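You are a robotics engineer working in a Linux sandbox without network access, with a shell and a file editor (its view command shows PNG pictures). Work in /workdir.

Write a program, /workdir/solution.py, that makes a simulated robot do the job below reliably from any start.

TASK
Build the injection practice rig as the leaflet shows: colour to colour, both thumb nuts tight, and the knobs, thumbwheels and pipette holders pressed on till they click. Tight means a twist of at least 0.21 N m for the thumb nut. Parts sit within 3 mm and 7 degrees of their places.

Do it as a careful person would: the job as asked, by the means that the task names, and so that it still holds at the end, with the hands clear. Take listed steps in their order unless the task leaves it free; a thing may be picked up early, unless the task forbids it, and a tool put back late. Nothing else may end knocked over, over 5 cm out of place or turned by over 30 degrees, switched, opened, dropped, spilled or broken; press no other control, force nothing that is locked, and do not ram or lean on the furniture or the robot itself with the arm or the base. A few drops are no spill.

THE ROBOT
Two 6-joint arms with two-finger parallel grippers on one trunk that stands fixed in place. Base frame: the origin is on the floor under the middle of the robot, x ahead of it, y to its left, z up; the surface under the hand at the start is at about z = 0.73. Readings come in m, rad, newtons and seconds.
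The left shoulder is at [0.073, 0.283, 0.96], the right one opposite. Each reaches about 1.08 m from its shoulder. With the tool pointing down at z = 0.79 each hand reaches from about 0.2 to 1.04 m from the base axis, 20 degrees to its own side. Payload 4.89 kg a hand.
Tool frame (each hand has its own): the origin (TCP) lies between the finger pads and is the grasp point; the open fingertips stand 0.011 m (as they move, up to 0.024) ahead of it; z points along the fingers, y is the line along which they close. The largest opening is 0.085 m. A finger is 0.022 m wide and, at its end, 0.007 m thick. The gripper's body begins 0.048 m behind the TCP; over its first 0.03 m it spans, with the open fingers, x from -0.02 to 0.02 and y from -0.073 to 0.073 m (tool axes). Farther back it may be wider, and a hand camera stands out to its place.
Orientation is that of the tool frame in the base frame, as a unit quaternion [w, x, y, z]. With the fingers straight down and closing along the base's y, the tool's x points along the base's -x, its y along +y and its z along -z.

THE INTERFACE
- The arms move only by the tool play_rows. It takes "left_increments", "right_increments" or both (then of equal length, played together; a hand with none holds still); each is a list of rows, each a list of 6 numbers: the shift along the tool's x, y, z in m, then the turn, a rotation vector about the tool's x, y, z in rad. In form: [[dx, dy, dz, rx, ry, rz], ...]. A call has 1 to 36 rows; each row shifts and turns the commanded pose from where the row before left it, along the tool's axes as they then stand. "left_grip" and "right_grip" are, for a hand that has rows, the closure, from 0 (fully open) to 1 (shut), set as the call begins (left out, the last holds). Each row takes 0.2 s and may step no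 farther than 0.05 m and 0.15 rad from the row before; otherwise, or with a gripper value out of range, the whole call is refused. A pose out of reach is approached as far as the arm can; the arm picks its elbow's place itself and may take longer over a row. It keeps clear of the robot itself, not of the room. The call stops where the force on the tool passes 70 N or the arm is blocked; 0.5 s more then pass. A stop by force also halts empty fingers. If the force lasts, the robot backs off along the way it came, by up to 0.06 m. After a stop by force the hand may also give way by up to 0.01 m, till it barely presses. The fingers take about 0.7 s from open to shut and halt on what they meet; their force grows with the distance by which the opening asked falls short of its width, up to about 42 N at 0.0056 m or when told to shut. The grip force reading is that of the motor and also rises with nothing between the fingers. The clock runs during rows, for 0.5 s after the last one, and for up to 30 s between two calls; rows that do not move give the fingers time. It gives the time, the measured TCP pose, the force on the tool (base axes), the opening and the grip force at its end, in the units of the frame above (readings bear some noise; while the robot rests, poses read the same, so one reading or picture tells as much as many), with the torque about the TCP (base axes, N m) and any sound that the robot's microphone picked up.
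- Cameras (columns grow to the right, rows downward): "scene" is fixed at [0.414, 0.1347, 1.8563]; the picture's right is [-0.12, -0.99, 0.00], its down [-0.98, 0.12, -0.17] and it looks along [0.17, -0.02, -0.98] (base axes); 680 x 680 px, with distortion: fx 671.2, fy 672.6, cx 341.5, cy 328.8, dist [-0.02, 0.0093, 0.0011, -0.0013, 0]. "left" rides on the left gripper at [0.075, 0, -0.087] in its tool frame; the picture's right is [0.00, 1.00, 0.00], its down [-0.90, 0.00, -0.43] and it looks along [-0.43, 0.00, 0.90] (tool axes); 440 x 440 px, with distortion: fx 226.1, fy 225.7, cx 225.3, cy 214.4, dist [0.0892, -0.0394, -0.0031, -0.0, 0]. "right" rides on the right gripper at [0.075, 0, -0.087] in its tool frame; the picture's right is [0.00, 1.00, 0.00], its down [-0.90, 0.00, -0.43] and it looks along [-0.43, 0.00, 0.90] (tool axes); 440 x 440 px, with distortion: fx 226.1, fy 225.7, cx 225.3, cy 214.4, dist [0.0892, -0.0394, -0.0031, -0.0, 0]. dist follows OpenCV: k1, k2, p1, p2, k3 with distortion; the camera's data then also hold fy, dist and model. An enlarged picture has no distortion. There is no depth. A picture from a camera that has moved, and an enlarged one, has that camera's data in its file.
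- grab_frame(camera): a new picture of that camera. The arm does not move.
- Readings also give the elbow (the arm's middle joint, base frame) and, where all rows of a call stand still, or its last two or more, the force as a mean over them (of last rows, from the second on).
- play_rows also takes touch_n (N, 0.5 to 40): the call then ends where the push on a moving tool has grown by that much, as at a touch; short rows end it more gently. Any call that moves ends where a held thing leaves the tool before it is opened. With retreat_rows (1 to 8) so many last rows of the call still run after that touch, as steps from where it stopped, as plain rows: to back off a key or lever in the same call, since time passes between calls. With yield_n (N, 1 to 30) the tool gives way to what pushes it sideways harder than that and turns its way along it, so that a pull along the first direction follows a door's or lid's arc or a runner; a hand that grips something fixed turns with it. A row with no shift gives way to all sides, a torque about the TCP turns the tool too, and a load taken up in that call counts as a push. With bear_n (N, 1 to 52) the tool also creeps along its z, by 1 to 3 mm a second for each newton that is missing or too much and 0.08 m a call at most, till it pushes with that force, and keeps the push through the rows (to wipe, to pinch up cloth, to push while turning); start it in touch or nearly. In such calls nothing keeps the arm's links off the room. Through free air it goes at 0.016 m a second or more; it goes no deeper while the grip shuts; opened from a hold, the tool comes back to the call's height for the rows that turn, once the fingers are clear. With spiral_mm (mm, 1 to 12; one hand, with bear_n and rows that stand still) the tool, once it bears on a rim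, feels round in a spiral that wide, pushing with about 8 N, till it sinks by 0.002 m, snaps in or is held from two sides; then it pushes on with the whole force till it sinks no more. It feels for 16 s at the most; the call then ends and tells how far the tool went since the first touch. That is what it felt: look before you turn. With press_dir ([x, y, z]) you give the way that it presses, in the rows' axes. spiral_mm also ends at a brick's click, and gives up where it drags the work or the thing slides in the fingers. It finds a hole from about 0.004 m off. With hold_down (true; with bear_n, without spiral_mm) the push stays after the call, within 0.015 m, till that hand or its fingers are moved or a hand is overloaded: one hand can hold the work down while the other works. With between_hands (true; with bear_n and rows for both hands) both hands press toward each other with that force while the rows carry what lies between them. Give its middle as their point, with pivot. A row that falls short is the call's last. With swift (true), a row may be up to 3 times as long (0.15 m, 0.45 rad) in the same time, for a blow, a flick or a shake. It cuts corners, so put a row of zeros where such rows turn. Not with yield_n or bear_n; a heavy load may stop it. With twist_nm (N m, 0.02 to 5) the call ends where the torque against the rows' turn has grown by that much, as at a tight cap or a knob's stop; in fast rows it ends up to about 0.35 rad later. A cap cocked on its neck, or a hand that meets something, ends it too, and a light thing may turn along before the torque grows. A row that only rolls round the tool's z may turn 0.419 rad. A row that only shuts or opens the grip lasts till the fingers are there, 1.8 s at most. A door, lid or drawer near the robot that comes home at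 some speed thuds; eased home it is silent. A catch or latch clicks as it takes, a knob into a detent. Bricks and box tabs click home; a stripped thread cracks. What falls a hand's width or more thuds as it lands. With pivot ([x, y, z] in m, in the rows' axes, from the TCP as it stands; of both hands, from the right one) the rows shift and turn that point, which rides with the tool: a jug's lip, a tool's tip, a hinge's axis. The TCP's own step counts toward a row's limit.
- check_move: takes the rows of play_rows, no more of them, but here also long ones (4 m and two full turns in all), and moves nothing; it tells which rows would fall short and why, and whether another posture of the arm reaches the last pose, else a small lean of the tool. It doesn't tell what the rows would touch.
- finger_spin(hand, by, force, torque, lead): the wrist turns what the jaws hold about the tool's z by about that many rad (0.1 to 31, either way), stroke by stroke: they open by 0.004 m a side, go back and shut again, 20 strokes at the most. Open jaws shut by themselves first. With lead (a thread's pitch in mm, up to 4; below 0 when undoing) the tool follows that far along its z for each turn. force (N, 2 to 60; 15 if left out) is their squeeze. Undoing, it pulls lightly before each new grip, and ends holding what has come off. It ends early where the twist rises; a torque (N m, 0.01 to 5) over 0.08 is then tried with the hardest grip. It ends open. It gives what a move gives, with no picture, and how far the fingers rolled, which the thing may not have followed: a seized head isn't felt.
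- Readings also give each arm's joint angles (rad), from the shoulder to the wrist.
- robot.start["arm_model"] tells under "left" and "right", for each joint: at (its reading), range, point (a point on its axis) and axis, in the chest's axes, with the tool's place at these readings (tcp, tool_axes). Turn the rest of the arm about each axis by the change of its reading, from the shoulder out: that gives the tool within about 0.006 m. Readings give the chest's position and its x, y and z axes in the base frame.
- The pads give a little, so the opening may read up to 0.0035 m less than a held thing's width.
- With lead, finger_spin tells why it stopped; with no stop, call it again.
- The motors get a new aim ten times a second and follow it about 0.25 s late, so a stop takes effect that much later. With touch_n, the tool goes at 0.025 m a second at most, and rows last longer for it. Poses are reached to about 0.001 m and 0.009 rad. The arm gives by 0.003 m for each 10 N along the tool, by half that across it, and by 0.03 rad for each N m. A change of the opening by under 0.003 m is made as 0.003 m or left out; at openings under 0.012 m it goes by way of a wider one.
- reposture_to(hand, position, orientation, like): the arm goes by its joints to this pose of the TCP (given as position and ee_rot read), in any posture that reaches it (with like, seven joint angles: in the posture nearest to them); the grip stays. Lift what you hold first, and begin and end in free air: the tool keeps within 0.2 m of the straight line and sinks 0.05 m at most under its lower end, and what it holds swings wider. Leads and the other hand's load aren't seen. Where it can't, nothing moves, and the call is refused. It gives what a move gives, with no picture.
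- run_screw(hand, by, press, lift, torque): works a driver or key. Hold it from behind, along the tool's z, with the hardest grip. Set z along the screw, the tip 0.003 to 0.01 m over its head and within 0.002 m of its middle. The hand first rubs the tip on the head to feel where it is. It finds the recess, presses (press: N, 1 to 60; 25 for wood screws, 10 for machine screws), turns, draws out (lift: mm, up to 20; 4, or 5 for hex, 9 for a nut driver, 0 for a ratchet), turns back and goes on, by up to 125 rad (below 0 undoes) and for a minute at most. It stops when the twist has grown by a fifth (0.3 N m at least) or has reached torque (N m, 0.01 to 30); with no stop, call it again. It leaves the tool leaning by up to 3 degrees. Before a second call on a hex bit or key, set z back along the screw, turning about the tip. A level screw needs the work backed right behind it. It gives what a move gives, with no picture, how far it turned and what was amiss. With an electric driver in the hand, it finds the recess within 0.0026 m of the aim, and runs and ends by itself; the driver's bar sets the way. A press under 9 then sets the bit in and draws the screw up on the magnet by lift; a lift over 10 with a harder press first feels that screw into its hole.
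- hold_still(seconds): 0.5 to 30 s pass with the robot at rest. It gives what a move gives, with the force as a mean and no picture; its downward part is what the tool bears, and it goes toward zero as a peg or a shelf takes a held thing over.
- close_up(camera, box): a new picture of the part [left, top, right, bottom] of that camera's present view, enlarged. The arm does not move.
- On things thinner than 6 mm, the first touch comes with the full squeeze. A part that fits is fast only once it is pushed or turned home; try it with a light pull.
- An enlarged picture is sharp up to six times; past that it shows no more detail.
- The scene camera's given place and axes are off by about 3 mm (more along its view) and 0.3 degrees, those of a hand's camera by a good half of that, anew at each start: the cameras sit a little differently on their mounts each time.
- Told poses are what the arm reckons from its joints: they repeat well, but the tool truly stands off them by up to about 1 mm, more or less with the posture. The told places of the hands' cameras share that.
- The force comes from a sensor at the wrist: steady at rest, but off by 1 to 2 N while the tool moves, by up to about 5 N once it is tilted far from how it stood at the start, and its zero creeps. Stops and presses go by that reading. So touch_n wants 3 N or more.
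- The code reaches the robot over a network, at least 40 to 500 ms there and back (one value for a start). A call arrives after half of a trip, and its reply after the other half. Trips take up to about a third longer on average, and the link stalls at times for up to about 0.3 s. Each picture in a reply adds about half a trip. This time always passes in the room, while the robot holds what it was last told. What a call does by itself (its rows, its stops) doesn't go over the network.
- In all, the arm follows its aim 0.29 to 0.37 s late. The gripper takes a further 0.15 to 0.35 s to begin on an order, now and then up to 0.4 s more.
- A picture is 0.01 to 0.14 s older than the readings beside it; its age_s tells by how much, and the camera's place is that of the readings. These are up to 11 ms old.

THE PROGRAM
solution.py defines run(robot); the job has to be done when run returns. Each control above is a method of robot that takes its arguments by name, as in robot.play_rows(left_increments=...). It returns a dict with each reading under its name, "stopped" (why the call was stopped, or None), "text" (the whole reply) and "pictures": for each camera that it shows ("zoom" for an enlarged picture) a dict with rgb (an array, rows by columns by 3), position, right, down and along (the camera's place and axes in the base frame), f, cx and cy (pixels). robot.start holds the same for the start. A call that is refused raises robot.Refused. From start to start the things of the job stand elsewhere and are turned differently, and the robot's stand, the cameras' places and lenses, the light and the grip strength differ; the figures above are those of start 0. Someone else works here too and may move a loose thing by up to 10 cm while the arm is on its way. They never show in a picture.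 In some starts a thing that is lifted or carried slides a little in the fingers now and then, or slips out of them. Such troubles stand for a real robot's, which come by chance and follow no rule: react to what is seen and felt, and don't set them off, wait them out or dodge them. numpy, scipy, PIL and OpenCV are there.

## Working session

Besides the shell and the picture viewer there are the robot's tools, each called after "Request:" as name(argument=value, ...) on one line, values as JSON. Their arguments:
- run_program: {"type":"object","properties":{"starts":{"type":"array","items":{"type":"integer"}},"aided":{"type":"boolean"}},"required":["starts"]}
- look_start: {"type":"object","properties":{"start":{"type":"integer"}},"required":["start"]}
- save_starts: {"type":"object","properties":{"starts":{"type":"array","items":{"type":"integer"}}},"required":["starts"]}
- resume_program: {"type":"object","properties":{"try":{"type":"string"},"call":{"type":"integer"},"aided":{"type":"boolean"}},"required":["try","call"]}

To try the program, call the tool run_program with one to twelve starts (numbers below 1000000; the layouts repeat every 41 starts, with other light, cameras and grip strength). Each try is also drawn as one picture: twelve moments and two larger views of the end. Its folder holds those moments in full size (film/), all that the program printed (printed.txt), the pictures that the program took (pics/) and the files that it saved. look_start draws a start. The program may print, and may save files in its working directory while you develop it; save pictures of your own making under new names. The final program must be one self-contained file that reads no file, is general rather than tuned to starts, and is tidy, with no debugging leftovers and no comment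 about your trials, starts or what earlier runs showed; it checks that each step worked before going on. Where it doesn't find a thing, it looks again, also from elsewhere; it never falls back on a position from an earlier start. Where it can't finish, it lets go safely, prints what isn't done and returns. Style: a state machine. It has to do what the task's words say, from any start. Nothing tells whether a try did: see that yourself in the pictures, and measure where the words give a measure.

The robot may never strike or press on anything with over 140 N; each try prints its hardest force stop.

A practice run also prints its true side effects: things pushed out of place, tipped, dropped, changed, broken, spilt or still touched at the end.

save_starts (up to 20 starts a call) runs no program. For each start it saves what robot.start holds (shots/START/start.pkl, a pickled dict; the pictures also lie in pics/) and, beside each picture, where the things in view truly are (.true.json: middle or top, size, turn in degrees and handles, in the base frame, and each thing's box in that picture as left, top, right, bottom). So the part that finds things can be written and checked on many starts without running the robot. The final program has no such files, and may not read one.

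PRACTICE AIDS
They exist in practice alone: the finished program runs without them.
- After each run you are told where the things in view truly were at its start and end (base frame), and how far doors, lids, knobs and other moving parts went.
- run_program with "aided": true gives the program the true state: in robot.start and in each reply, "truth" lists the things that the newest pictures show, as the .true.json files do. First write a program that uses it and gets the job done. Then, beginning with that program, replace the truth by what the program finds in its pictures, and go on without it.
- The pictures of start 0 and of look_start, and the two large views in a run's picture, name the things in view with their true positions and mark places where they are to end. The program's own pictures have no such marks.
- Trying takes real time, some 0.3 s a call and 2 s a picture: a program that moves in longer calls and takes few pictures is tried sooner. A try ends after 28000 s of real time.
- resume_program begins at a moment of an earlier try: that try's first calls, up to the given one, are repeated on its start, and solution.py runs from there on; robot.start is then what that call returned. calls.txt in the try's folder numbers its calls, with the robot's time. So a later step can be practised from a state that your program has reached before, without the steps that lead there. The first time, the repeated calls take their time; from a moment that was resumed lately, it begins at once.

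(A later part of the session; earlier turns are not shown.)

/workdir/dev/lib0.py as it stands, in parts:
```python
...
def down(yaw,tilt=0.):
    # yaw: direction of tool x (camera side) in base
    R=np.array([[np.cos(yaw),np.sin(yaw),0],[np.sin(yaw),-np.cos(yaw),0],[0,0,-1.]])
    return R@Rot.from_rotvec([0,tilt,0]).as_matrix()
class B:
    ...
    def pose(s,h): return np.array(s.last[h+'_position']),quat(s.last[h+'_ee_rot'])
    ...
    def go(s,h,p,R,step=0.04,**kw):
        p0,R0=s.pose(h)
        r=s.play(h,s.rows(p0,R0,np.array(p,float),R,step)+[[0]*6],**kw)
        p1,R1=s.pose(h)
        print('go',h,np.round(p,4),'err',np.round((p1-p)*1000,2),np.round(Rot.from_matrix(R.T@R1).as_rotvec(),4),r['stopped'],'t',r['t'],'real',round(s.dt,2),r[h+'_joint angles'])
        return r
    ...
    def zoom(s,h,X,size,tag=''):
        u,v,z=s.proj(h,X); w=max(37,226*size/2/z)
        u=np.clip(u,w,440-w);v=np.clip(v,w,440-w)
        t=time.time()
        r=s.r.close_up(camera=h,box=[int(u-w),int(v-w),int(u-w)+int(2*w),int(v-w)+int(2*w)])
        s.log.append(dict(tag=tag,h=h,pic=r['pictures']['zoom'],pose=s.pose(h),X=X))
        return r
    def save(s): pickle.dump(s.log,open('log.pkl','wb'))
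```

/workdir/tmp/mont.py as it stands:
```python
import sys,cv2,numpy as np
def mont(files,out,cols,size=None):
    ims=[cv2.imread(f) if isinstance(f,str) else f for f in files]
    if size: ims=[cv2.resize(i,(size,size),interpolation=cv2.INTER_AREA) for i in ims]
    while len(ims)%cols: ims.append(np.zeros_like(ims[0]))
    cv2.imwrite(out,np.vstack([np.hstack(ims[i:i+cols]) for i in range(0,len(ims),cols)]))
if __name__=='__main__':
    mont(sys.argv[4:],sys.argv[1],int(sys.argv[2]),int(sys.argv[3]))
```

Request:
run_program(starts=[5], aided=true)

```text
start 5: the program ran to its end; ended at 52 s after 39 calls; force stops 0; side effects: none; picture: runs/004_start5/film.png
truly, at the start (base frame, m): injection rig base middle [0.581, 0.222, 0.776], turned -87.0 degrees; riser block middle [0.408, 0.416, 0.737], turned 164.0 degrees; teal coarse drive middle [0.544, 0.51, 0.745], turned -163.0 degrees; fine drive middle [0.719, 0.415, 0.739], turned -173.0 degrees; gold holder arm middle [0.344, 0.298, 0.74], turned 114.0 degrees; teal injector barrel middle [0.446, 0.533, 0.757], turned 24.0 degrees; riser block middle [0.609, -0.035, 0.737], turned -101.0 degrees; red coarse drive middle [0.432, 0.109, 0.745], turned -25.0 degrees; fine drive middle [0.43, -0.146, 0.739], turned 41.0 degrees; gold holder arm middle [0.458, -0.026, 0.74], turned 23.0 degrees; red injector barrel middle [0.763, -0.059, 0.757], turned 64.0 degrees; round stage insert middle [0.433, 0.257, 0.737], turned 131.0 degrees; practice dish middle [0.779, -0.117, 0.736], turned 73.0 degrees; thumb nut middle [0.703, 0.524, 0.738], turned 166.0 degrees; blue drive knob middle [0.653, 0.482, 0.739], turned 53.0 degrees; black injector thumbwheel middle [0.57, 0.619, 0.738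], turned 7.0 degrees
truly, at the end (base frame, m): injection rig base middle [0.581, 0.222, 0.776], turned -87.0 degrees; riser block middle [0.408, 0.416, 0.737], turned 164.0 degrees; teal coarse drive middle [0.544, 0.51, 0.745], turned -163.0 degrees; fine drive middle [0.719, 0.415, 0.739], turned -173.0 degrees; gold holder arm middle [0.344, 0.298, 0.74], turned 114.0 degrees; teal injector barrel middle [0.446, 0.533, 0.757], turned 24.0 degrees; riser block middle [0.609, -0.035, 0.737], turned -101.0 degrees; red coarse drive middle [0.432, 0.109, 0.745], turned -25.0 degrees; fine drive middle [0.43, -0.146, 0.739], turned 41.0 degrees; gold holder arm middle [0.458, -0.026, 0.74], turned 23.0 degrees; red injector barrel middle [0.763, -0.059, 0.757], turned 64.0 degrees; round stage insert middle [0.433, 0.257, 0.737], turned 131.0 degrees; practice dish middle [0.779, -0.117, 0.736], turned 73.0 degrees; thumb nut middle [0.703, 0.524, 0.738], turned 166.0 degrees; blue drive knob middle [0.653, 0.482, 0.739], turned 53.0 degrees; black injector thumbwheel middle [0.57, 0.619, 0.738], turned 7.0 degrees
018], 'yaw': 41.0, 'tilt': 0, 'foot_top_z': [0.73, 0.748]}, {'name': 'gold holder arm', 'centre': [0.458, -0.026, 0.74], 'size': [0.07, 0.024, 0.02], 'yaw': 23.0, 'tilt': 0, 'foot_top_z': [0.73, 0.75]}, {'name': 'red injector barrel', 'centre': [0.763, -0.059, 0.757], 'size': [0.022, 0.022, 0.055], 'yaw': 64.0, 'tilt': 0, 'foot_top_z': [0.73, 0.785]}, {'name': 'round stage insert', 'centre': [0.433, 0.257, 0.737], 'size': [0.058, 0.058, 0.014], 'yaw': 131.0, 'tilt': 0, 'foot_top_z': [0.73, 0.744]}, {'name': 'practice dish', 'centre': [0.779, -0.117, 0.736], 'size': [0.038, 0.038, 0.012], 'yaw': 73.0, 'tilt': 0, 'foot_top_z': [0.73, 0.742]}, {'name': 'thumb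 nut', 'centre': [0.703, 0.524, 0.738], 'size': [0.03, 0.03, 0.016], 'yaw': 166.0, 'tilt': 0, 'foot_top_z': [0.73, 0.746]}, {'name': 'blue drive knob', 'centre': [0.653, 0.482, 0.739], 'size': [0.024, 0.024, 0.018], 'yaw': 53.0, 'tilt': 0, 'foot_top_z': [0.73, 0.748]}, {'name': 'black injector thumbwheel', 'centre': [0.57, 0.619, 0.738], 'size': [0.034, 0.034, 0.016], 'yaw': 7.0, 'tilt': 0, 'foot_top_z': [0.73, 0.746]}], 'pictures': {}}
go right [0.6  0.09 0.9 ] err [ 0.  -0.2 -0.5] [ 0.  0. -0.] None t 17.0 real 2.75 [0.574, 0.681, 0.0, 1.278, 1.958, 1.571, 0.576]
go right [0.6  0.22 0.9 ] err [ 0.3 -0.9 -0.4] [ 0.  0. -0.] None t 20.1 real 2.92 [0.709, 0.932, 0.0, 0.824, 1.754, 1.571, 0.709]
go right [0.6  0.09 0.9 ] err [-0.2  0.   0.3] [-0.0028  0.     -0.    ] None t 24.5 real 4.48 [0.576, 0.679, 0.0, 1.279, 1.963, 1.573, 2.149]
go right [0.6  0.22 0.9 ] err [ 0.3  0.3 -0.8] [ 0.0071  0.0014 -0.    ] None t 27.5 real 2.17 [0.707, 0.935, 0.0, 0.817, 1.749, 1.564, 2.278]
go right [0.6  0.09 0.9 ] err [ 0.8 35.3  0.6] [ 0.0056  0.003  -0.3451] None t 30.8 real 3.57 [0.613, 0.738, 0.0, 1.178, 1.922, 1.566, 3.06]
go right [0.6  0.22 0.9 ] err [  0.5 -92.5   0.4] [ 0.0033  0.0047 -0.3469] None t 33.0 real 1.75 [0.616, 0.742, 0.0, 1.171, 1.918, 1.566, 3.061]
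go right [0.6  0.1  0.95] err [0.9 0.1 0.2] [-0.002  0.008  0.002] None t 38.8 real 6.7 [0.585, 0.661, 0.0, 1.173, 1.829, 1.564, 0.586]
go right [0.6  0.09 0.9 ] err [ 0.2 -0.1 -0.4] [ 0.0028  0.0028 -0.0028] None t 42.4 real 4.88 [0.576, 0.682, 0.0, 1.278, 1.96, 1.574, -0.998]
go right [0.6  0.1  0.95] err [-0.2 -0.7  0.6] [ 0.002 -0.     0.002] None t 46.9 real 3.8 [0.586, 0.656, 0.0, 1.183, 1.838, 1.573, 0.588]
go right [0.6  0.22 0.9 ] err [0.7 0.9 0.4] [-0.0014 -0.0042 -0.0014] None t 50.5 real 5.81 [0.709, 0.934, 0.0, 0.819, 1.752, 1.567, -0.864]
```

```bash
cd /workdir; cut -c1-900 runs/004_start5/printed.txt | head -50; ls runs/004_start5 runs/004_start5/pics
```

```text
go left [0.45 0.45 1.05] err [-0.2  0.  -0.2] [-0.    -0.002  0.002] None t 1.5 real 1.51 [-0.428, -0.279, 0.0, 2.047, 1.768, 1.569, -0.428]
t: 1.5
left_position: [0.4498, 0.45, 1.0498]
left_ee_rot: [0.001, 0.001, 1.0, 0.0]
left_wrist_force: [-0.1, -0.2, -0.7]
left_ft_torque: [0.03, -0.03, 0.0]
left_width: 0.0853
left_gripper_force: 0.0
left_joint angles: [-0.428, -0.279, 0.0, 2.047, 1.768, 1.569, -0.428]
left_elbow: [-0.044, 0.3651, 1.3681]
right_position: [0.5459, -0.1266, 1.0428]
right_ee_rot: [0.0, 0.0, 1.0, 0.0]
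right_wrist_force: [-0.2, 0.0, 0.1]
right_ft_torque: [-0.01, -0.04, 0.0]
right_width: 0.0853
right_gripper_force: 0.0
right_joint angles: [0.304, 0.168, 0.0, 1.646, 1.813, 1.571, 0.305]
right_elbow: [0.1258, -0.392, 1.3791]
left joints allow a turn about the tool's z of: [2.618, -3.491]
chest position: [-0.0, 0.0002, 0.9599]
chest axes: [[1.0, 0.0, 0.0], [0.0, 1.0, 0.0], [0.0, 0.0, 1.0]]
[]
go right [0.58 0.1  1.  ] err [0.  0.6 0. ] [ 0.     0.002 -0.   ] None t 3.9 real 3.66 [0.602, 0.595, 0.0, 1.155, 1.749, 1.571, 0.604]
[0.001, 0, 0] [0.5796, 0.1002, 1.0] [0.0, 0.0, 1.0, 0.0] 5.3 2.081249713897705
[0.0005, 0, 0] [0.5796, 0.1002, 1.0] [0.0, 0.0, 1.0, 0.0] 6.7 2.059783458709717
[0, 0.0003, 0] [0.5796, 0.1002, 1.0] [0.0, 0.0, 1.0, 0.0] 8.1 2.06327486038208
[0, 0, 0] [0.5796, 0.1002, 1.0] [0.0, 0.0, 1.0, 0.0] 9.4 1.9816062450408936
[0.0002, 0, 0] [0.5783, 0.1011, 1.0001] [0.0, 0.0, 1.0, 0.0] 10.8 1.9720861911773682
[0, 0, 0.0005] [0.5783, 0.101, 1.0001] [0.0, 0.0, 1.0, 0.0] 12.2 2.087162733078003
[0, 0, 0] [0.5783, 0.1011, 1.0001] [0.0, 0.0, 1.0, 0.0] 13.6 1.6855254173278809
0.8887906074523926 taken dict_keys(['stopped', 'text', 'taken', 'truth', 'pictures'])
1.0859489440917969 3.14 times; it has an f, cx and cy of its own dict_keys(['stopped', 'text', '3.14 times; it has an f, cx and cy of its own', 'truth', 'pictures']) {'position': array([0.5042, 0.1003, 1.0877]), 'right': array([-8.e-04,  1.e+00,  9.e-04]), 'down': array([9.025e-01, 3.000e-04, 4.306e-01]), 'along': array([ 0.4306,  0.0012, -0.9025]), 'f': 709.7, 'cx': -42.3, 'cy': 365.8, 'age_s': 0.103} (440, 440, 3)
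right hand would fall short: row 1 (row 1: joint 3 at its end (1 is at the shoulder); short by 0.511 m and 0.0 rad; no clear posture reaches the last pose from here)
{'stopped': None, 'text': 'right hand would fall short: row 1 (row 1: joint 6 at its end (1 is at the shoulder); short by 0.002 m and 1.03 rad; another posture of the arm reaches the last pose)', 'right hand would fall short': 'row 1 (row 1: joint 6 at its end (1 is at the shoulder); short by 0.002 m and 1.03 rad; another posture of the arm reaches the last pose)', 'truth': [{'name': 'injection rig base', 'centre': [0.581, 0.222, 0.776], 'size': [0.324, 0.14, 0.093], 'yaw': -87.0, 'tilt': 0, 'foot_top_z': [0.73, 0.823]}, {'name': 'riser block', 'centre': [0.408, 0.416, 0.737], 'size': [0.044, 0.026, 0.014], 'yaw': 164.0, 'tilt': 0, 'foot_top_z': [0.73, 0.744]}, {'name': 'teal coarse drive', 'centre': [0.544, 0.51, 0.745], 'size': [0.05, 0.07, 0.031], 'yaw': -163.0, 'tilt': 0, 'foot_top_z': [0.73, 0.761]}, {'name': 'fine drive', 'centre': [0.719, 0.415, 0.739], 'size': [0.048, 0.036, 0.01
go right [0.6  0.09 0.9 ] err [ 0.  -0.2 -0.5] [ 0.  0. -0.] None t 17.0 real 2.75 [0.574, 0.681, 0.0, 1.278, 1.958, 1.571, 0.576]
go right [0.6  0.22 0.9 ] err [ 0.3 -0.9 -0.4] [ 0.  0. -0.] None t 20.1 real 2.92 [0.709, 0.932, 0.0, 0.824, 1.754, 1.571, 0.709]
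go right [0.6  0.09 0.9 ] err [-0.2  0.   0.3] [-0.0028  0.     -0.    ] None t 24.5 real 4.48 [0.576, 0.679, 0.0, 1.279, 1.963, 1.573, 2.149]
go right [0.6  0.22 0.9 ] err [ 0.3  0.3 -0.8] [ 0.0071  0.0014 -0.    ] None t 27.5 real 2.17 [0.707, 0.935, 0.0, 0.817, 1.749, 1.564, 2.278]
go right [0.6  0.09 0.9 ] err [ 0.8 35.3  0.6] [ 0.0056  0.003  -0.3451] None t 30.8 real 3.57 [0.613, 0.738, 0.0, 1.178, 1.922, 1.566, 3.06]
go right [0.6  0.22 0.9 ] err [  0.5 -92.5   0.4] [ 0.0033  0.0047 -0.3469] None t 33.0 real 1.75 [0.616, 0.742, 0.0, 1.171, 1.918, 1.566, 3.061]
go right [0.6  0.1  0.95] err [0.9 0.1 0.2] [-0.002  0.008  0.002] None t 38.8 real 6.7 [0.585, 0.661, 0.0, 1.173, 1.829, 1.564, 0.586]
go right [0.6  0.09 0.9 ] err [ 0.2 -0.1 -0.4] [ 0.0028  0.0028 -0.0028] None t 42.4 real 4.88 [0.576, 0.682, 0.0, 1.278, 1.96, 1.574, -0.998]
go right [0.6  0.1  0.95] err [-0.2 -0.7  0.6] [ 0.002 -0.     0.002] None t 46.9 real 3.8 [0.586, 0.656, 0.0, 1.183, 1.838, 1.573, 0.588]
go right [0.6  0.22 0.9 ] err [0.7 0.9 0.4] [-0.0014 -0.0042 -0.0014] None t 50.5 real 5.81 [0.709, 0.934, 0.0, 0.819, 1.752, 1.567, -0.864]
runs/004_start5:
calls.txt
film
film.png
log.pkl
pics
printed.txt
solution.py

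runs/004_start5/pics:
000_left.json
000_left.png
000_right.json
000_right.png
000_scene.json
000_scene.png
012_right.json
012_right.png
013_zoom.json
013_zoom.png
018_right.json
018_right.png
019_zoom.json
019_zoom.png
021_right.json
021_right.png
022_zoom.json
022_zoom.png
025_right.json
025_right.png
026_zoom.json
026_zoom.png
028_right.json
028_right.png
029_zoom.json
029_zoom.png
032_right.json
032_right.png
033_zoom.json
033_zoom.png
035_right.json
035_right.png
036_zoom.json
036_zoom.png
040_right.json
040_right.png
041_zoom.json
041_zoom.png
045_right.json
045_right.png
046_zoom.json
046_zoom.png
```

```bash
cd /workdir; python3 tmp/mont.py tmp/a.png 4 440 runs/004_start5/pics/{012_right,013_zoom,018_right,019_zoom,021_right,022_zoom,025_right,026_zoom,040_right,041_zoom,045_right,046_zoom}.png
```

```text
(no output)
```

View /workdir/tmp/a.png

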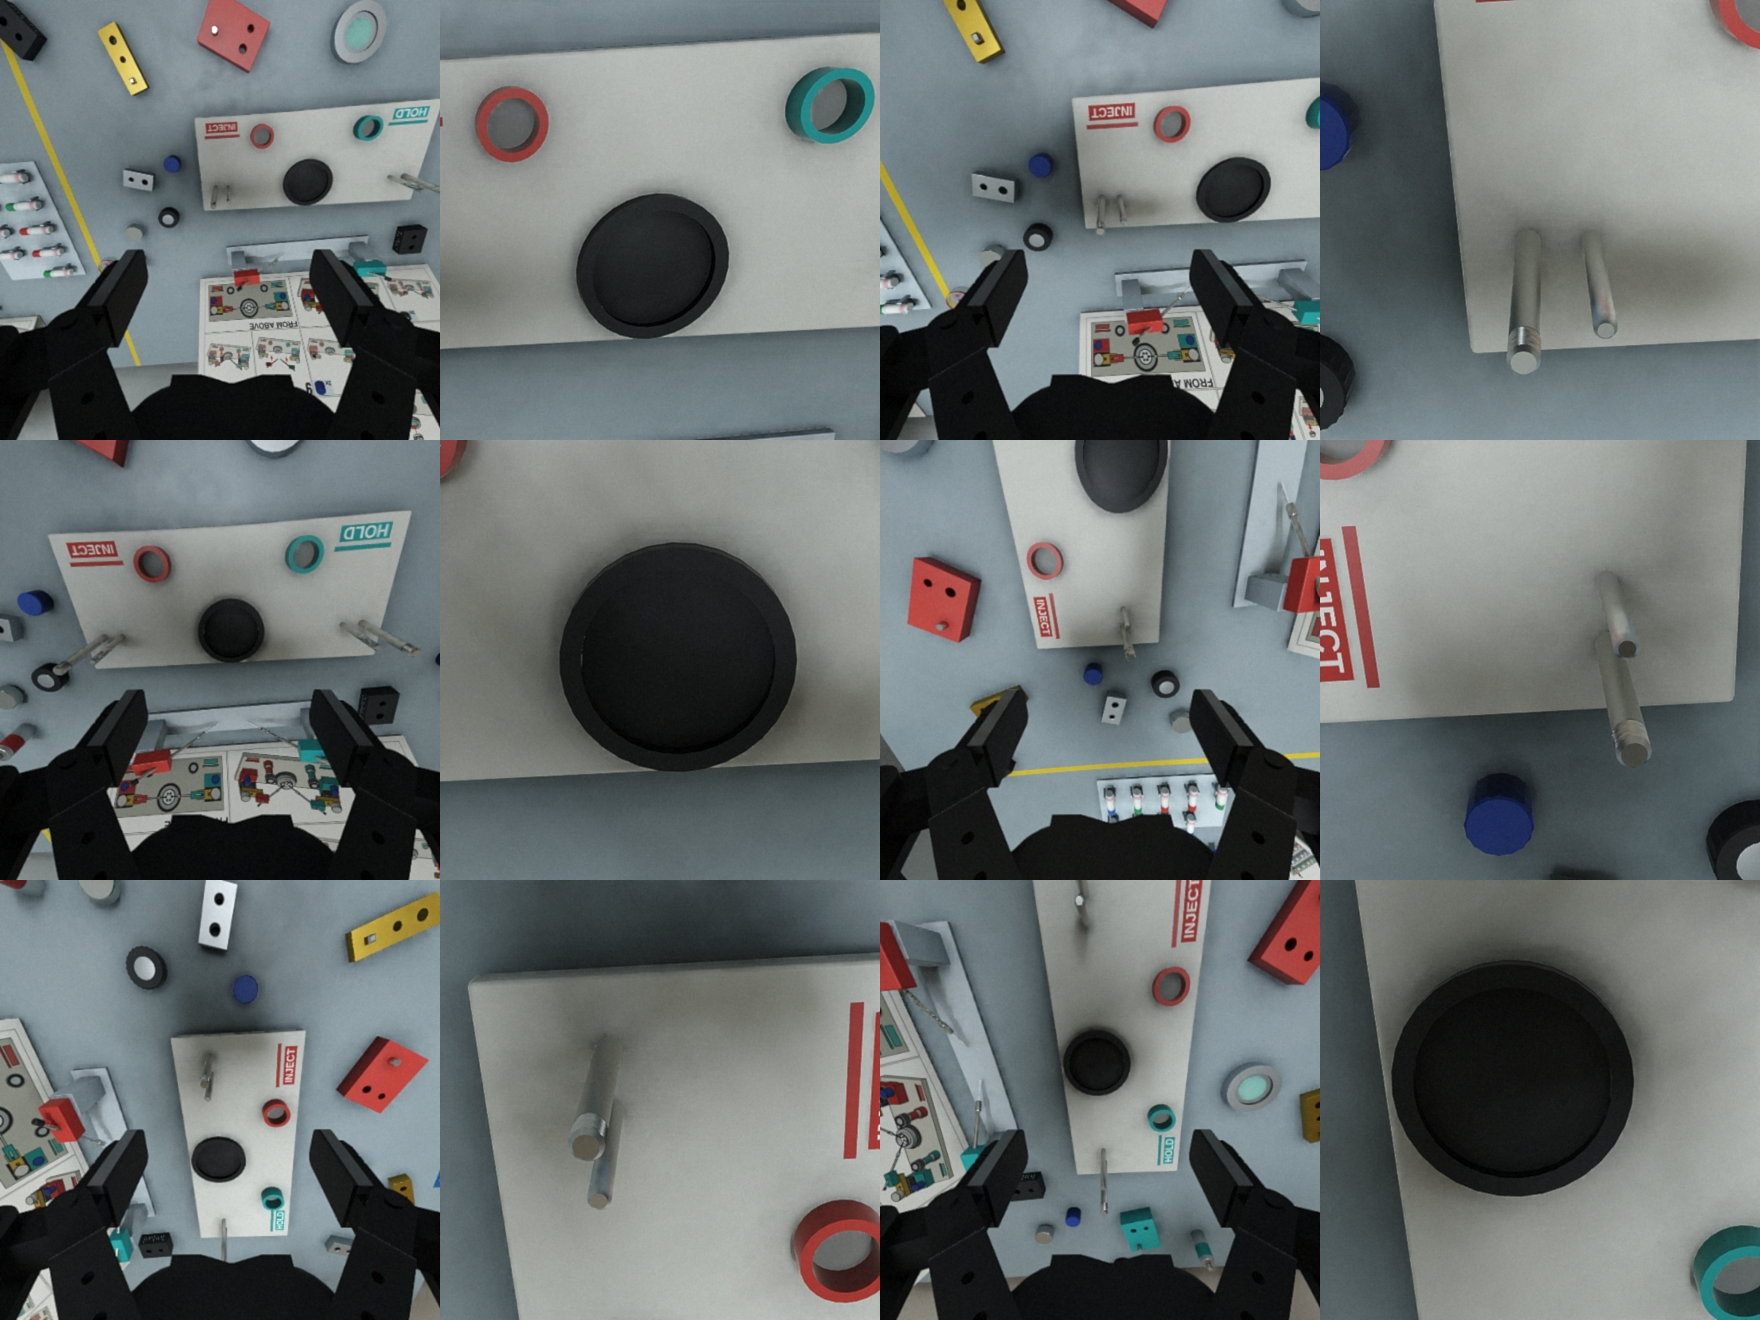

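```bash
cd /workdir; cat > dev/cam0.py <<'E'
import numpy as np, json, cv2
def load(path):
    c=json.load(open(path+'.json')); c={k:(np.array(v) if isinstance(v,list) else v) for k,v in c.items()}
    c['rgb']=cv2.imread(path+'.png')[:,:,::-1].copy(); return c
def K(c): return np.array([[c['f'],0,c['cx']],[0,c.get('fy',c['f']),c['cy']],[0,0,1.]])
def Rm(c): return np.stack([c['right'],c['down'],c['along']],1)
def back(c,uv,z):
    n=cv2.undistortPoints(np.array(uv,float).reshape(-1,1,2),K(c),np.array(c.get('dist',np.zeros(5)),float)).reshape(-1,2)
    d=np.c_[n,np.ones(len(n))]@Rm(c).T
    return c['position']+d*((z-c['position'][2])/d[:,2])[:,None]
def proj(c,X):
    v=(np.array(X,float).reshape(-1,3)-c['position'])@Rm(c)
    return cv2.projectPoints(v,np.zeros(3),np.zeros(3),K(c),np.array(c.get('dist',np.zeros(5)),float))[0].reshape(-1,2)
E
python3 - <<'E'
import sys; sys.path.insert(0,'/workdir/dev')
from cam0 import *
c=load('/workdir/shots/0/pics/000_scene')
print('table',back(c,[[48,98],[73,551],[680,473],[570,35]],0.73).round(3))
print('floor wall',back(c,[[165,545],[175,625]],0.0).round(3))
print('leaflet foot',back(c,[[200,194],[439,190]],0.73).round(3))
print('yellow',back(c,[[479,47],[560,483]],0.73).round(3))
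c=load('/workdir/shots/5/pics/000_scene')
print(back(c,np.array([[745,902],[767,938],[1128,948],[1068,1021],[1085,962],[875,886],[1008,888]])*680/660-[680,680],0.745).round(3))
print(back(c,np.array([[875,886],[1008,888]])*680/660-[680,680],0.80).round(3))
print('table',back(c,np.array([[692,719],[660,1232],[1320,1255],[1280,738]])*680/660-[680,680],0.73).round(3))
print('leaflet foot',back(c,np.array([[792,867],[1064,875]])*680/660-[680,680],0.73).round(3))
E
```

```text
table [[ 1.099  0.591  0.73 ]
 [ 0.303  0.584  0.73 ]
 [ 0.306 -0.416  0.73 ]
 [ 1.111 -0.378  0.73 ]]
floor wall [[0.217 0.631 0.   ]
 [0.013 0.62  0.   ]]
leaflet foot [[ 0.881  0.331  0.73 ]
 [ 0.838 -0.09   0.73 ]]
yellow [[ 1.106 -0.205  0.73 ]
 [ 0.314 -0.215  0.73 ]]
[[ 0.7    0.529  0.745]
 [ 0.647  0.484  0.745]
 [ 0.699 -0.057  0.745]
 [ 0.577  0.022  0.745]
 [ 0.669  0.005  0.745]
 [ 0.75   0.336  0.745]
 [ 0.772  0.134  0.745]]
[[0.73  0.325 0.8  ]
 [0.751 0.132 0.8  ]]
table [[ 1.008  0.686  0.73 ]
 [ 0.212  0.554  0.73 ]
 [ 0.295 -0.361  0.73 ]
 [ 1.094 -0.278  0.73 ]]
leaflet foot [[0.77  0.473 0.73 ]
 [0.81  0.05  0.73 ]]
```

```bash
cd /workdir; cat dev/lib0.py > solution.py; cat >> solution.py <<'E'
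def run(robot):
    b=B(robot)
    def view(h,X,yaw,off,hgt,size,tag,frame=False):
        # camera at distance off (along tool x) from X, hgt above it
        R=down(np.radians(yaw)); X=np.array(X,float)
        p=X+R[:,0]*(off-0.074)+np.array([0,0,hgt-0.087])
        b.go(h,p,R,step=0.05)
        if frame:
            r=robot.grab_frame(camera=h); b.log.append(dict(tag=tag+'_full',h=h,pic=r['pictures'][h],pose=b.pose(h),X=X))
        if tag: b.zoom(h,X,size,tag)
    h='right'
    b.go('left',[0.3,0.45,1.1],down(np.pi))
    P=dict(riser=[0.609,-0.035,0.744],coarse=[0.432,0.109,0.755],fine=[0.43,-0.146,0.748],gold=[0.458,-0.026,0.745],barrel=[0.763,-0.059,0.76],dish=[0.779,-0.117,0.736],nut=[0.699,-0.057,0.745],knob=[0.577,0.022,0.745],wheel=[0.669,0.005,0.745],insert=[0.433,0.257,0.74],holder=[0.751,0.145,0.80])
    S=dict(coarse=0.1,gold=0.09,insert=0.08,holder=0.12)
    for n in ['fine','gold','coarse','insert','knob','riser','wheel','nut','dish','barrel']:
        view(h,P[n],180,0.0,0.96-P[n][2],S.get(n,0.07),n+'_top')
    view(h,P['holder'],180,0.02,0.2,0.08,'holder_top',True)
    b.zoom(h,[0.745,0.19,0.78],0.1,'pip_top')
    for yaw in (180,270,100):
        view(h,[0.6,-0.03,0.745],yaw,0.16,0.21,0.1,'',False)
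        r=robot.grab_frame(camera=h); b.log.append(dict(tag='full',h=h,pic=r['pictures'][h],pose=b.pose(h)))
        for n in P:
            u,v,z=b.proj(h,P[n])
            if 30<u<410 and 30<v<(330 if 150<u<300 else 250): b.zoom(h,P[n],S.get(n,0.06),n+'_%d'%yaw)
        b.go(h,[0.6,0.0,0.95],down(np.pi))
    for yaw in (180,270):
        view(h,[0.44,0.03,0.745],yaw,0.13,0.2,0.1,'',False)
        for n in ['fine','gold','coarse','insert']:
            u,v,z=b.proj(h,P[n])
            if 30<u<410 and 30<v<(330 if 150<u<300 else 250): b.zoom(h,P[n],S.get(n,0.06),n+'_b%d'%yaw)
    view(h,P['holder'],180,0.15,0.16,0.08,'holder_180',True)
    b.zoom(h,[0.745,0.19,0.78],0.1,'pip_180')
    view(h,P['holder'],270,0.13,0.18,0.1,'holder_270',True)
    # base, several yaws
    c=np.array([0.581,0.222,0.742]); a=np.radians(-87); ex=np.array([np.cos(a),np.sin(a),0]); ey=np.array([-np.sin(a),np.cos(a),0])
    post=c+ex*0.13+ey*0.033+[0,0,0.05]
    for yaw in (270,225,180,135,90):
        view(h,post,yaw,0.1,0.19,0.09,'post_%d'%yaw,True)
        b.zoom(h,c+ex*0.11-ey*0.04,0.13,'label_%d'%yaw)
        b.zoom(h,c+ey*0.03,0.1,'ring_%d'%yaw)
    b.save()
E
```

```text
(no output)
```

Request:
run_program(starts=[5])

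```text
start 5: the program ran to its end; ended at 97 s after 92 calls; force stops 0; side effects: none; picture: runs/005_start5/film.png
truly, at the start (base frame, m): injection rig base middle [0.581, 0.222, 0.776], turned -87.0 degrees; riser block middle [0.408, 0.416, 0.737], turned 164.0 degrees; teal coarse drive middle [0.544, 0.51, 0.745], turned -163.0 degrees; fine drive middle [0.719, 0.415, 0.739], turned -173.0 degrees; gold holder arm middle [0.344, 0.298, 0.74], turned 114.0 degrees; teal injector barrel middle [0.446, 0.533, 0.757], turned 24.0 degrees; riser block middle [0.609, -0.035, 0.737], turned -101.0 degrees; red coarse drive middle [0.432, 0.109, 0.745], turned -25.0 degrees; fine drive middle [0.43, -0.146, 0.739], turned 41.0 degrees; gold holder arm middle [0.458, -0.026, 0.74], turned 23.0 degrees; red injector barrel middle [0.763, -0.059, 0.757], turned 64.0 degrees; round stage insert middle [0.433, 0.257, 0.737], turned 131.0 degrees; practice dish middle [0.779, -0.117, 0.736], turned 73.0 degrees; thumb nut middle [0.703, 0.524, 0.738], turned 166.0 degrees; blue drive knob middle [0.653, 0.482, 0.739], turned 53.0 degrees; black injector thumbwheel middle [0.57, 0.619, 0.738], turned 7.0 degrees
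truly, at the end (base frame, m): injection rig base middle [0.581, 0.222, 0.776], turned -87.0 degrees; riser block middle [0.408, 0.416, 0.737], turned 164.0 degrees; teal coarse drive middle [0.544, 0.51, 0.745], turned -163.0 degrees; fine drive middle [0.719, 0.415, 0.739], turned -173.0 degrees; gold holder arm middle [0.344, 0.298, 0.74], turned 114.0 degrees; teal injector barrel middle [0.446, 0.533, 0.757], turned 24.0 degrees; riser block middle [0.609, -0.035, 0.737], turned -101.0 degrees; red coarse drive middle [0.432, 0.109, 0.745], turned -25.0 degrees; fine drive middle [0.43, -0.146, 0.739], turned 41.0 degrees; gold holder arm middle [0.458, -0.026, 0.74], turned 23.0 degrees; red injector barrel middle [0.763, -0.059, 0.757], turned 64.0 degrees; round stage insert middle [0.433, 0.257, 0.737], turned 131.0 degrees; practice dish middle [0.779, -0.117, 0.736], turned 73.0 degrees; thumb nut middle [0.703, 0.524, 0.738], turned 166.0 degrees; blue drive knob middle [0.653, 0.482, 0.739], turned 53.0 degrees; black injector thumbwheel middle [0.57, 0.619, 0.738], turned 7.0 degrees
, 1.768, 1.564, 0.206]
go right [ 0.837 -0.059  0.873] err [ 0.   0.  -0.3] [0.004 0.004 0.002] None t 25.0 real 1.71 [0.279, 1.018, 0.0, 0.73, 1.742, 1.574, 0.279]
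go right [0.805 0.145 0.913] err [  6.4 -56.8 -11.3] [ 0.002 -0.006 -0.008] None t 27.4 real 1.9 [0.447, 1.335, 0.0, 0.019, 1.36, 1.574, 0.44]
go right [ 0.514 -0.03   0.868] err [-0.3  1.  -0.3] [-0.008 -0.004  0.008] None t 31.7 real 4.67 [0.483, 0.415, 0.0, 1.813, 2.236, 1.566, 0.492]
go right [0.6  0.   0.95] err [ 0.9  1.1 -1.4] [ 0.004  0.006 -0.   ] None t 37.5 real 3.28 [0.464, 0.51, 0.0, 1.426, 1.93, 1.571, 0.464]
go right [ 0.6   -0.116  0.868] err [ 0.1 -0.3  0.6] [ 0.0014  0.0014 -0.0028] None t 41.2 real 4.41 [0.295, 0.457, 0.0, 1.742, 2.203, 1.574, -1.278]
go right [0.6  0.   0.95] err [-0.4  0.3  0.3] [-0.    -0.004 -0.004] None t 48.1 real 4.68 [0.464, 0.503, 0.0, 1.436, 1.941, 1.573, 0.461]
go right [0.5851 0.0547 0.868 ] err [ 0.53  0.31 -0.2 ] [ 0.0015 -0.0013  0.0017] None t 51.6 real 4.84 [0.545, 0.641, 0.0, 1.44, 2.077, 1.571, 1.943]
go right [0.6  0.   0.95] err [ 0.2 -0.7 -0.1] [-0.006  0.002 -0.   ] None t 57.7 real 3.66 [0.461, 0.501, 0.0, 1.436, 1.937, 1.566, 0.461]
go right [0.384 0.03  0.858] err [0.1 0.6 0. ] [-0.002 -0.002 -0.   ] None t 59.9 real 2.33 [0.703, 0.347, 0.0, 1.948, 2.299, 1.571, 0.703]
go right [ 0.44  -0.026  0.858] err [ 0.1 -0.7  0.2] [ 0.      0.0028 -0.0028] None t 64.8 real 4.33 [0.555, 0.333, 0.0, 1.967, 2.299, 1.573, -1.016]
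go right [0.675 0.145 0.873] err [ 0.1 -1.2 -1.2] [0.006 0.006 0.002] None t 69.8 real 4.84 [0.581, 0.946, 0.0, 0.866, 1.805, 1.573, 0.581]
go right [0.751 0.089 0.893] err [0.  0.5 0.9] [ 0.0028 -0.0057  0.0057] None t 74.9 real 4.1 [0.478, 1.004, 0.0, 0.703, 1.712, 1.567, -1.089]
go right [0.6208 0.0679 0.895 ] err [ 0.14 -1.11  0.1 ] [ 0.0028 -0.     -0.0028] None t 77.6 real 1.77 [0.534, 0.686, 0.0, 1.283, 1.97, 1.573, -1.04]
go right [0.6024 0.0755 0.895 ] err [0.53 0.38 0.1 ] [ 0.0011  0.0026 -0.0031] None t 81.8 real 3.08 [0.557, 0.668, 0.0, 1.311, 1.979, 1.573, -0.232]
go right [0.5948 0.0939 0.895 ] err [-0.06  0.29  0.4 ] [-0.002  0.     0.004] None t 86.2 real 3.77 [0.585, 0.682, 0.0, 1.288, 1.972, 1.569, 0.588]
go right [0.6024 0.1123 0.895 ] err [ 0.03 -0.39 -0.3 ] [-0.0008 -0.0018 -0.004 ] None t 90.4 real 3.08 [0.599, 0.726, 0.0, 1.213, 1.939, 1.573, 1.381]
go right [0.6208 0.1199 0.895 ] err [-0.56  0.19 -0.6 ] [ 0.0014 -0.0014  0.0014] None t 94.7 real 3.91 [0.593, 0.773, 0.0, 1.129, 1.901, 1.571, 2.166]
```

```bash
cd /workdir; python3 - <<'E'
import json,pickle,numpy as np
L=np.array([0.06,0.42]);R=np.array([0.06,-0.42])
for s in range(26):
    t=json.load(open(f'/workdir/shots/{s}/pics/000_scene.true.json'))['things']
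    c=np.array(t[0]['centre'][:2]);a=np.radians(t[0]['yaw']);ex=np.array([np.cos(a),np.sin(a)]);ey=np.array([-ex[1],ex[0]])
    o=f"{s:2d} "
    for nm,p in (('teal',c-0.135*ex+0.033*ey),('red',c+0.135*ex+0.033*ey)):
        o+=f"{nm} L{np.linalg.norm(p-L):.2f} R{np.linalg.norm(p-R):.2f} | "
    for i,x in enumerate(t[1:]):
        p=np.array(x['centre'][:2]);dl,dr=np.linalg.norm(p-L),np.linalg.norm(p-R)
        if min(dl,dr)>0.87: o+=f"{i+1}:{x['name'][:12]} L{dl:.2f} R{dr:.2f}; "
    print(o)
E
python3 - <<'E'
import pickle,cv2,sys
sys.path.insert(0,'/workdir/tmp')
from mont import mont
L=pickle.load(open('/workdir/runs/005_start5/log.pkl','rb'))
print([(i,l['tag']) for i,l in enumerate(L)])
ims=[]
for i,l in enumerate(L):
    im=l['pic']['rgb'][:,:,::-1].copy(); cv2.putText(im,f"{i} {l['tag']}",(5,20),0,0.6,(0,255,255),2); ims.append(im)
for k in range(0,len(ims),16): mont(ims[k:k+16],f'/workdir/tmp/m{k//16}.png',4)
E
```

```text
 0 teal L0.70 R0.83 | red L0.51 R0.61 | 
 1 teal L0.58 R1.02 | red L0.66 R0.83 | 8:fine drive L0.90 R0.87; 
 2 teal L0.66 R0.95 | red L0.76 R0.77 | 
 3 teal L0.74 R1.00 | red L0.83 R0.84 | 2:teal coarse  L1.00 R1.29; 
 4 teal L0.55 R0.92 | red L0.67 R0.74 | 10:red injector L1.00 R0.90; 
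 5 teal L0.55 R0.95 | red L0.65 R0.76 | 
 6 teal L0.69 R1.00 | red L0.80 R0.85 | 10:red injector L0.91 R0.94; 13:thumb nut L0.92 R1.31; 
 7 teal L0.70 R0.98 | red L0.78 R0.80 | 
 8 teal L0.61 R0.98 | red L0.70 R0.79 | 
 9 teal L0.73 R1.04 | red L0.81 R0.87 | 1:riser block L0.89 R1.23; 6:riser block L1.07 R0.91; 
10 teal L0.71 R0.98 | red L0.78 R0.79 | 5:teal injecto L0.89 R1.25; 10:red injector L1.06 R0.92; 
11 teal L0.62 R0.94 | red L0.73 R0.76 | 
12 teal L0.79 R0.97 | red L0.88 R0.80 | 1:riser block L0.90 R1.14; 2:teal coarse  L0.88 R1.06; 7:red coarse d L1.16 R0.95; 11:round stage  L1.03 R1.25; 
13 teal L0.70 R0.97 | red L0.80 R0.80 | 5:teal injecto L0.97 R1.25; 6:riser block L1.05 R0.89; 12:practice dis L0.94 R0.88; 
14 teal L0.72 R1.10 | red L0.81 R0.94 | 9:gold holder  L0.97 R0.92; 10:red injector L0.95 R0.99; 
15 teal L0.64 R0.89 | red L0.74 R0.69 | 
16 teal L0.69 R0.97 | red L0.79 R0.80 | 12:practice dis L1.00 R0.89; 
17 teal L0.63 R0.92 | red L0.74 R0.73 | 
18 teal L0.64 R0.94 | red L0.74 R0.76 | 
19 teal L0.32 R0.79 | red L0.59 R0.89 | 10:red injector L0.98 R0.92; 
20 teal L0.61 R0.90 | red L0.73 R0.73 | 
21 teal L0.69 R0.83 | red L0.46 R0.65 | 14:blue drive k L0.92 R1.26; 
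22 teal L0.63 R1.07 | red L0.68 R0.87 | 
23 teal L0.57 R0.95 | red L0.68 R0.77 | 
24 teal L0.69 R0.94 | red L0.80 R0.77 | 11:round stage  L0.94 R1.25; 
25 teal L0.55 R0.96 | red L0.66 R0.78 | 
[(0, 'fine_top'), (1, 'gold_top'), (2, 'coarse_top'), (3, 'insert_top'), (4, 'knob_top'), (5, 'riser_top'), (6, 'wheel_top'), (7, 'nut_top'), (8, 'dish_top'), (9, 'barrel_top'), (10, 'holder_top_full'), (11, 'holder_top'), (12, 'pip_top'), (13, 'full'), (14, 'riser_180'), (15, 'coarse_180'), (16, 'fine_180'), (17, 'gold_180'), (18, 'nut_180'), (19, 'knob_180'), (20, 'wheel_180'), (21, 'full'), (22, 'riser_270'), (23, 'barrel_270'), (24, 'dish_270'), (25, 'nut_270'), (26, 'knob_270'), (27, 'wheel_270'), (28, 'full'), (29, 'riser_100'), (30, 'coarse_100'), (31, 'gold_100'), (32, 'knob_100'), (33, 'wheel_100'), (34, 'fine_b180'), (35, 'gold_b180'), (36, 'coarse_b180'), (37, 'fine_b270'), (38, 'gold_b270'), (39, 'coarse_b270'), (40, 'holder_180_full'), (41, 'holder_180'), (42, 'pip_180'), (43, 'holder_270_full'), (44, 'holder_270'), (45, 'post_270_full'), (46, 'post_270'), (47, 'label_270'), (48, 'ring_270'), (49, 'post_225_full'), (50, 'post_225'), (51, 'label_225'), (52, 'ring_225'), (53, 'post_180_full'), (54, 'post_180'), (55, 'label_180'), (56, 'ring_180'), (57, 'post_135_full'), (58, 'post_135'), (59, 'label_135'), (60, 'ring_135'), (61, 'post_90_full'), (62, 'post_90'), (63, 'label_90'), (64, 'ring_90')]
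```

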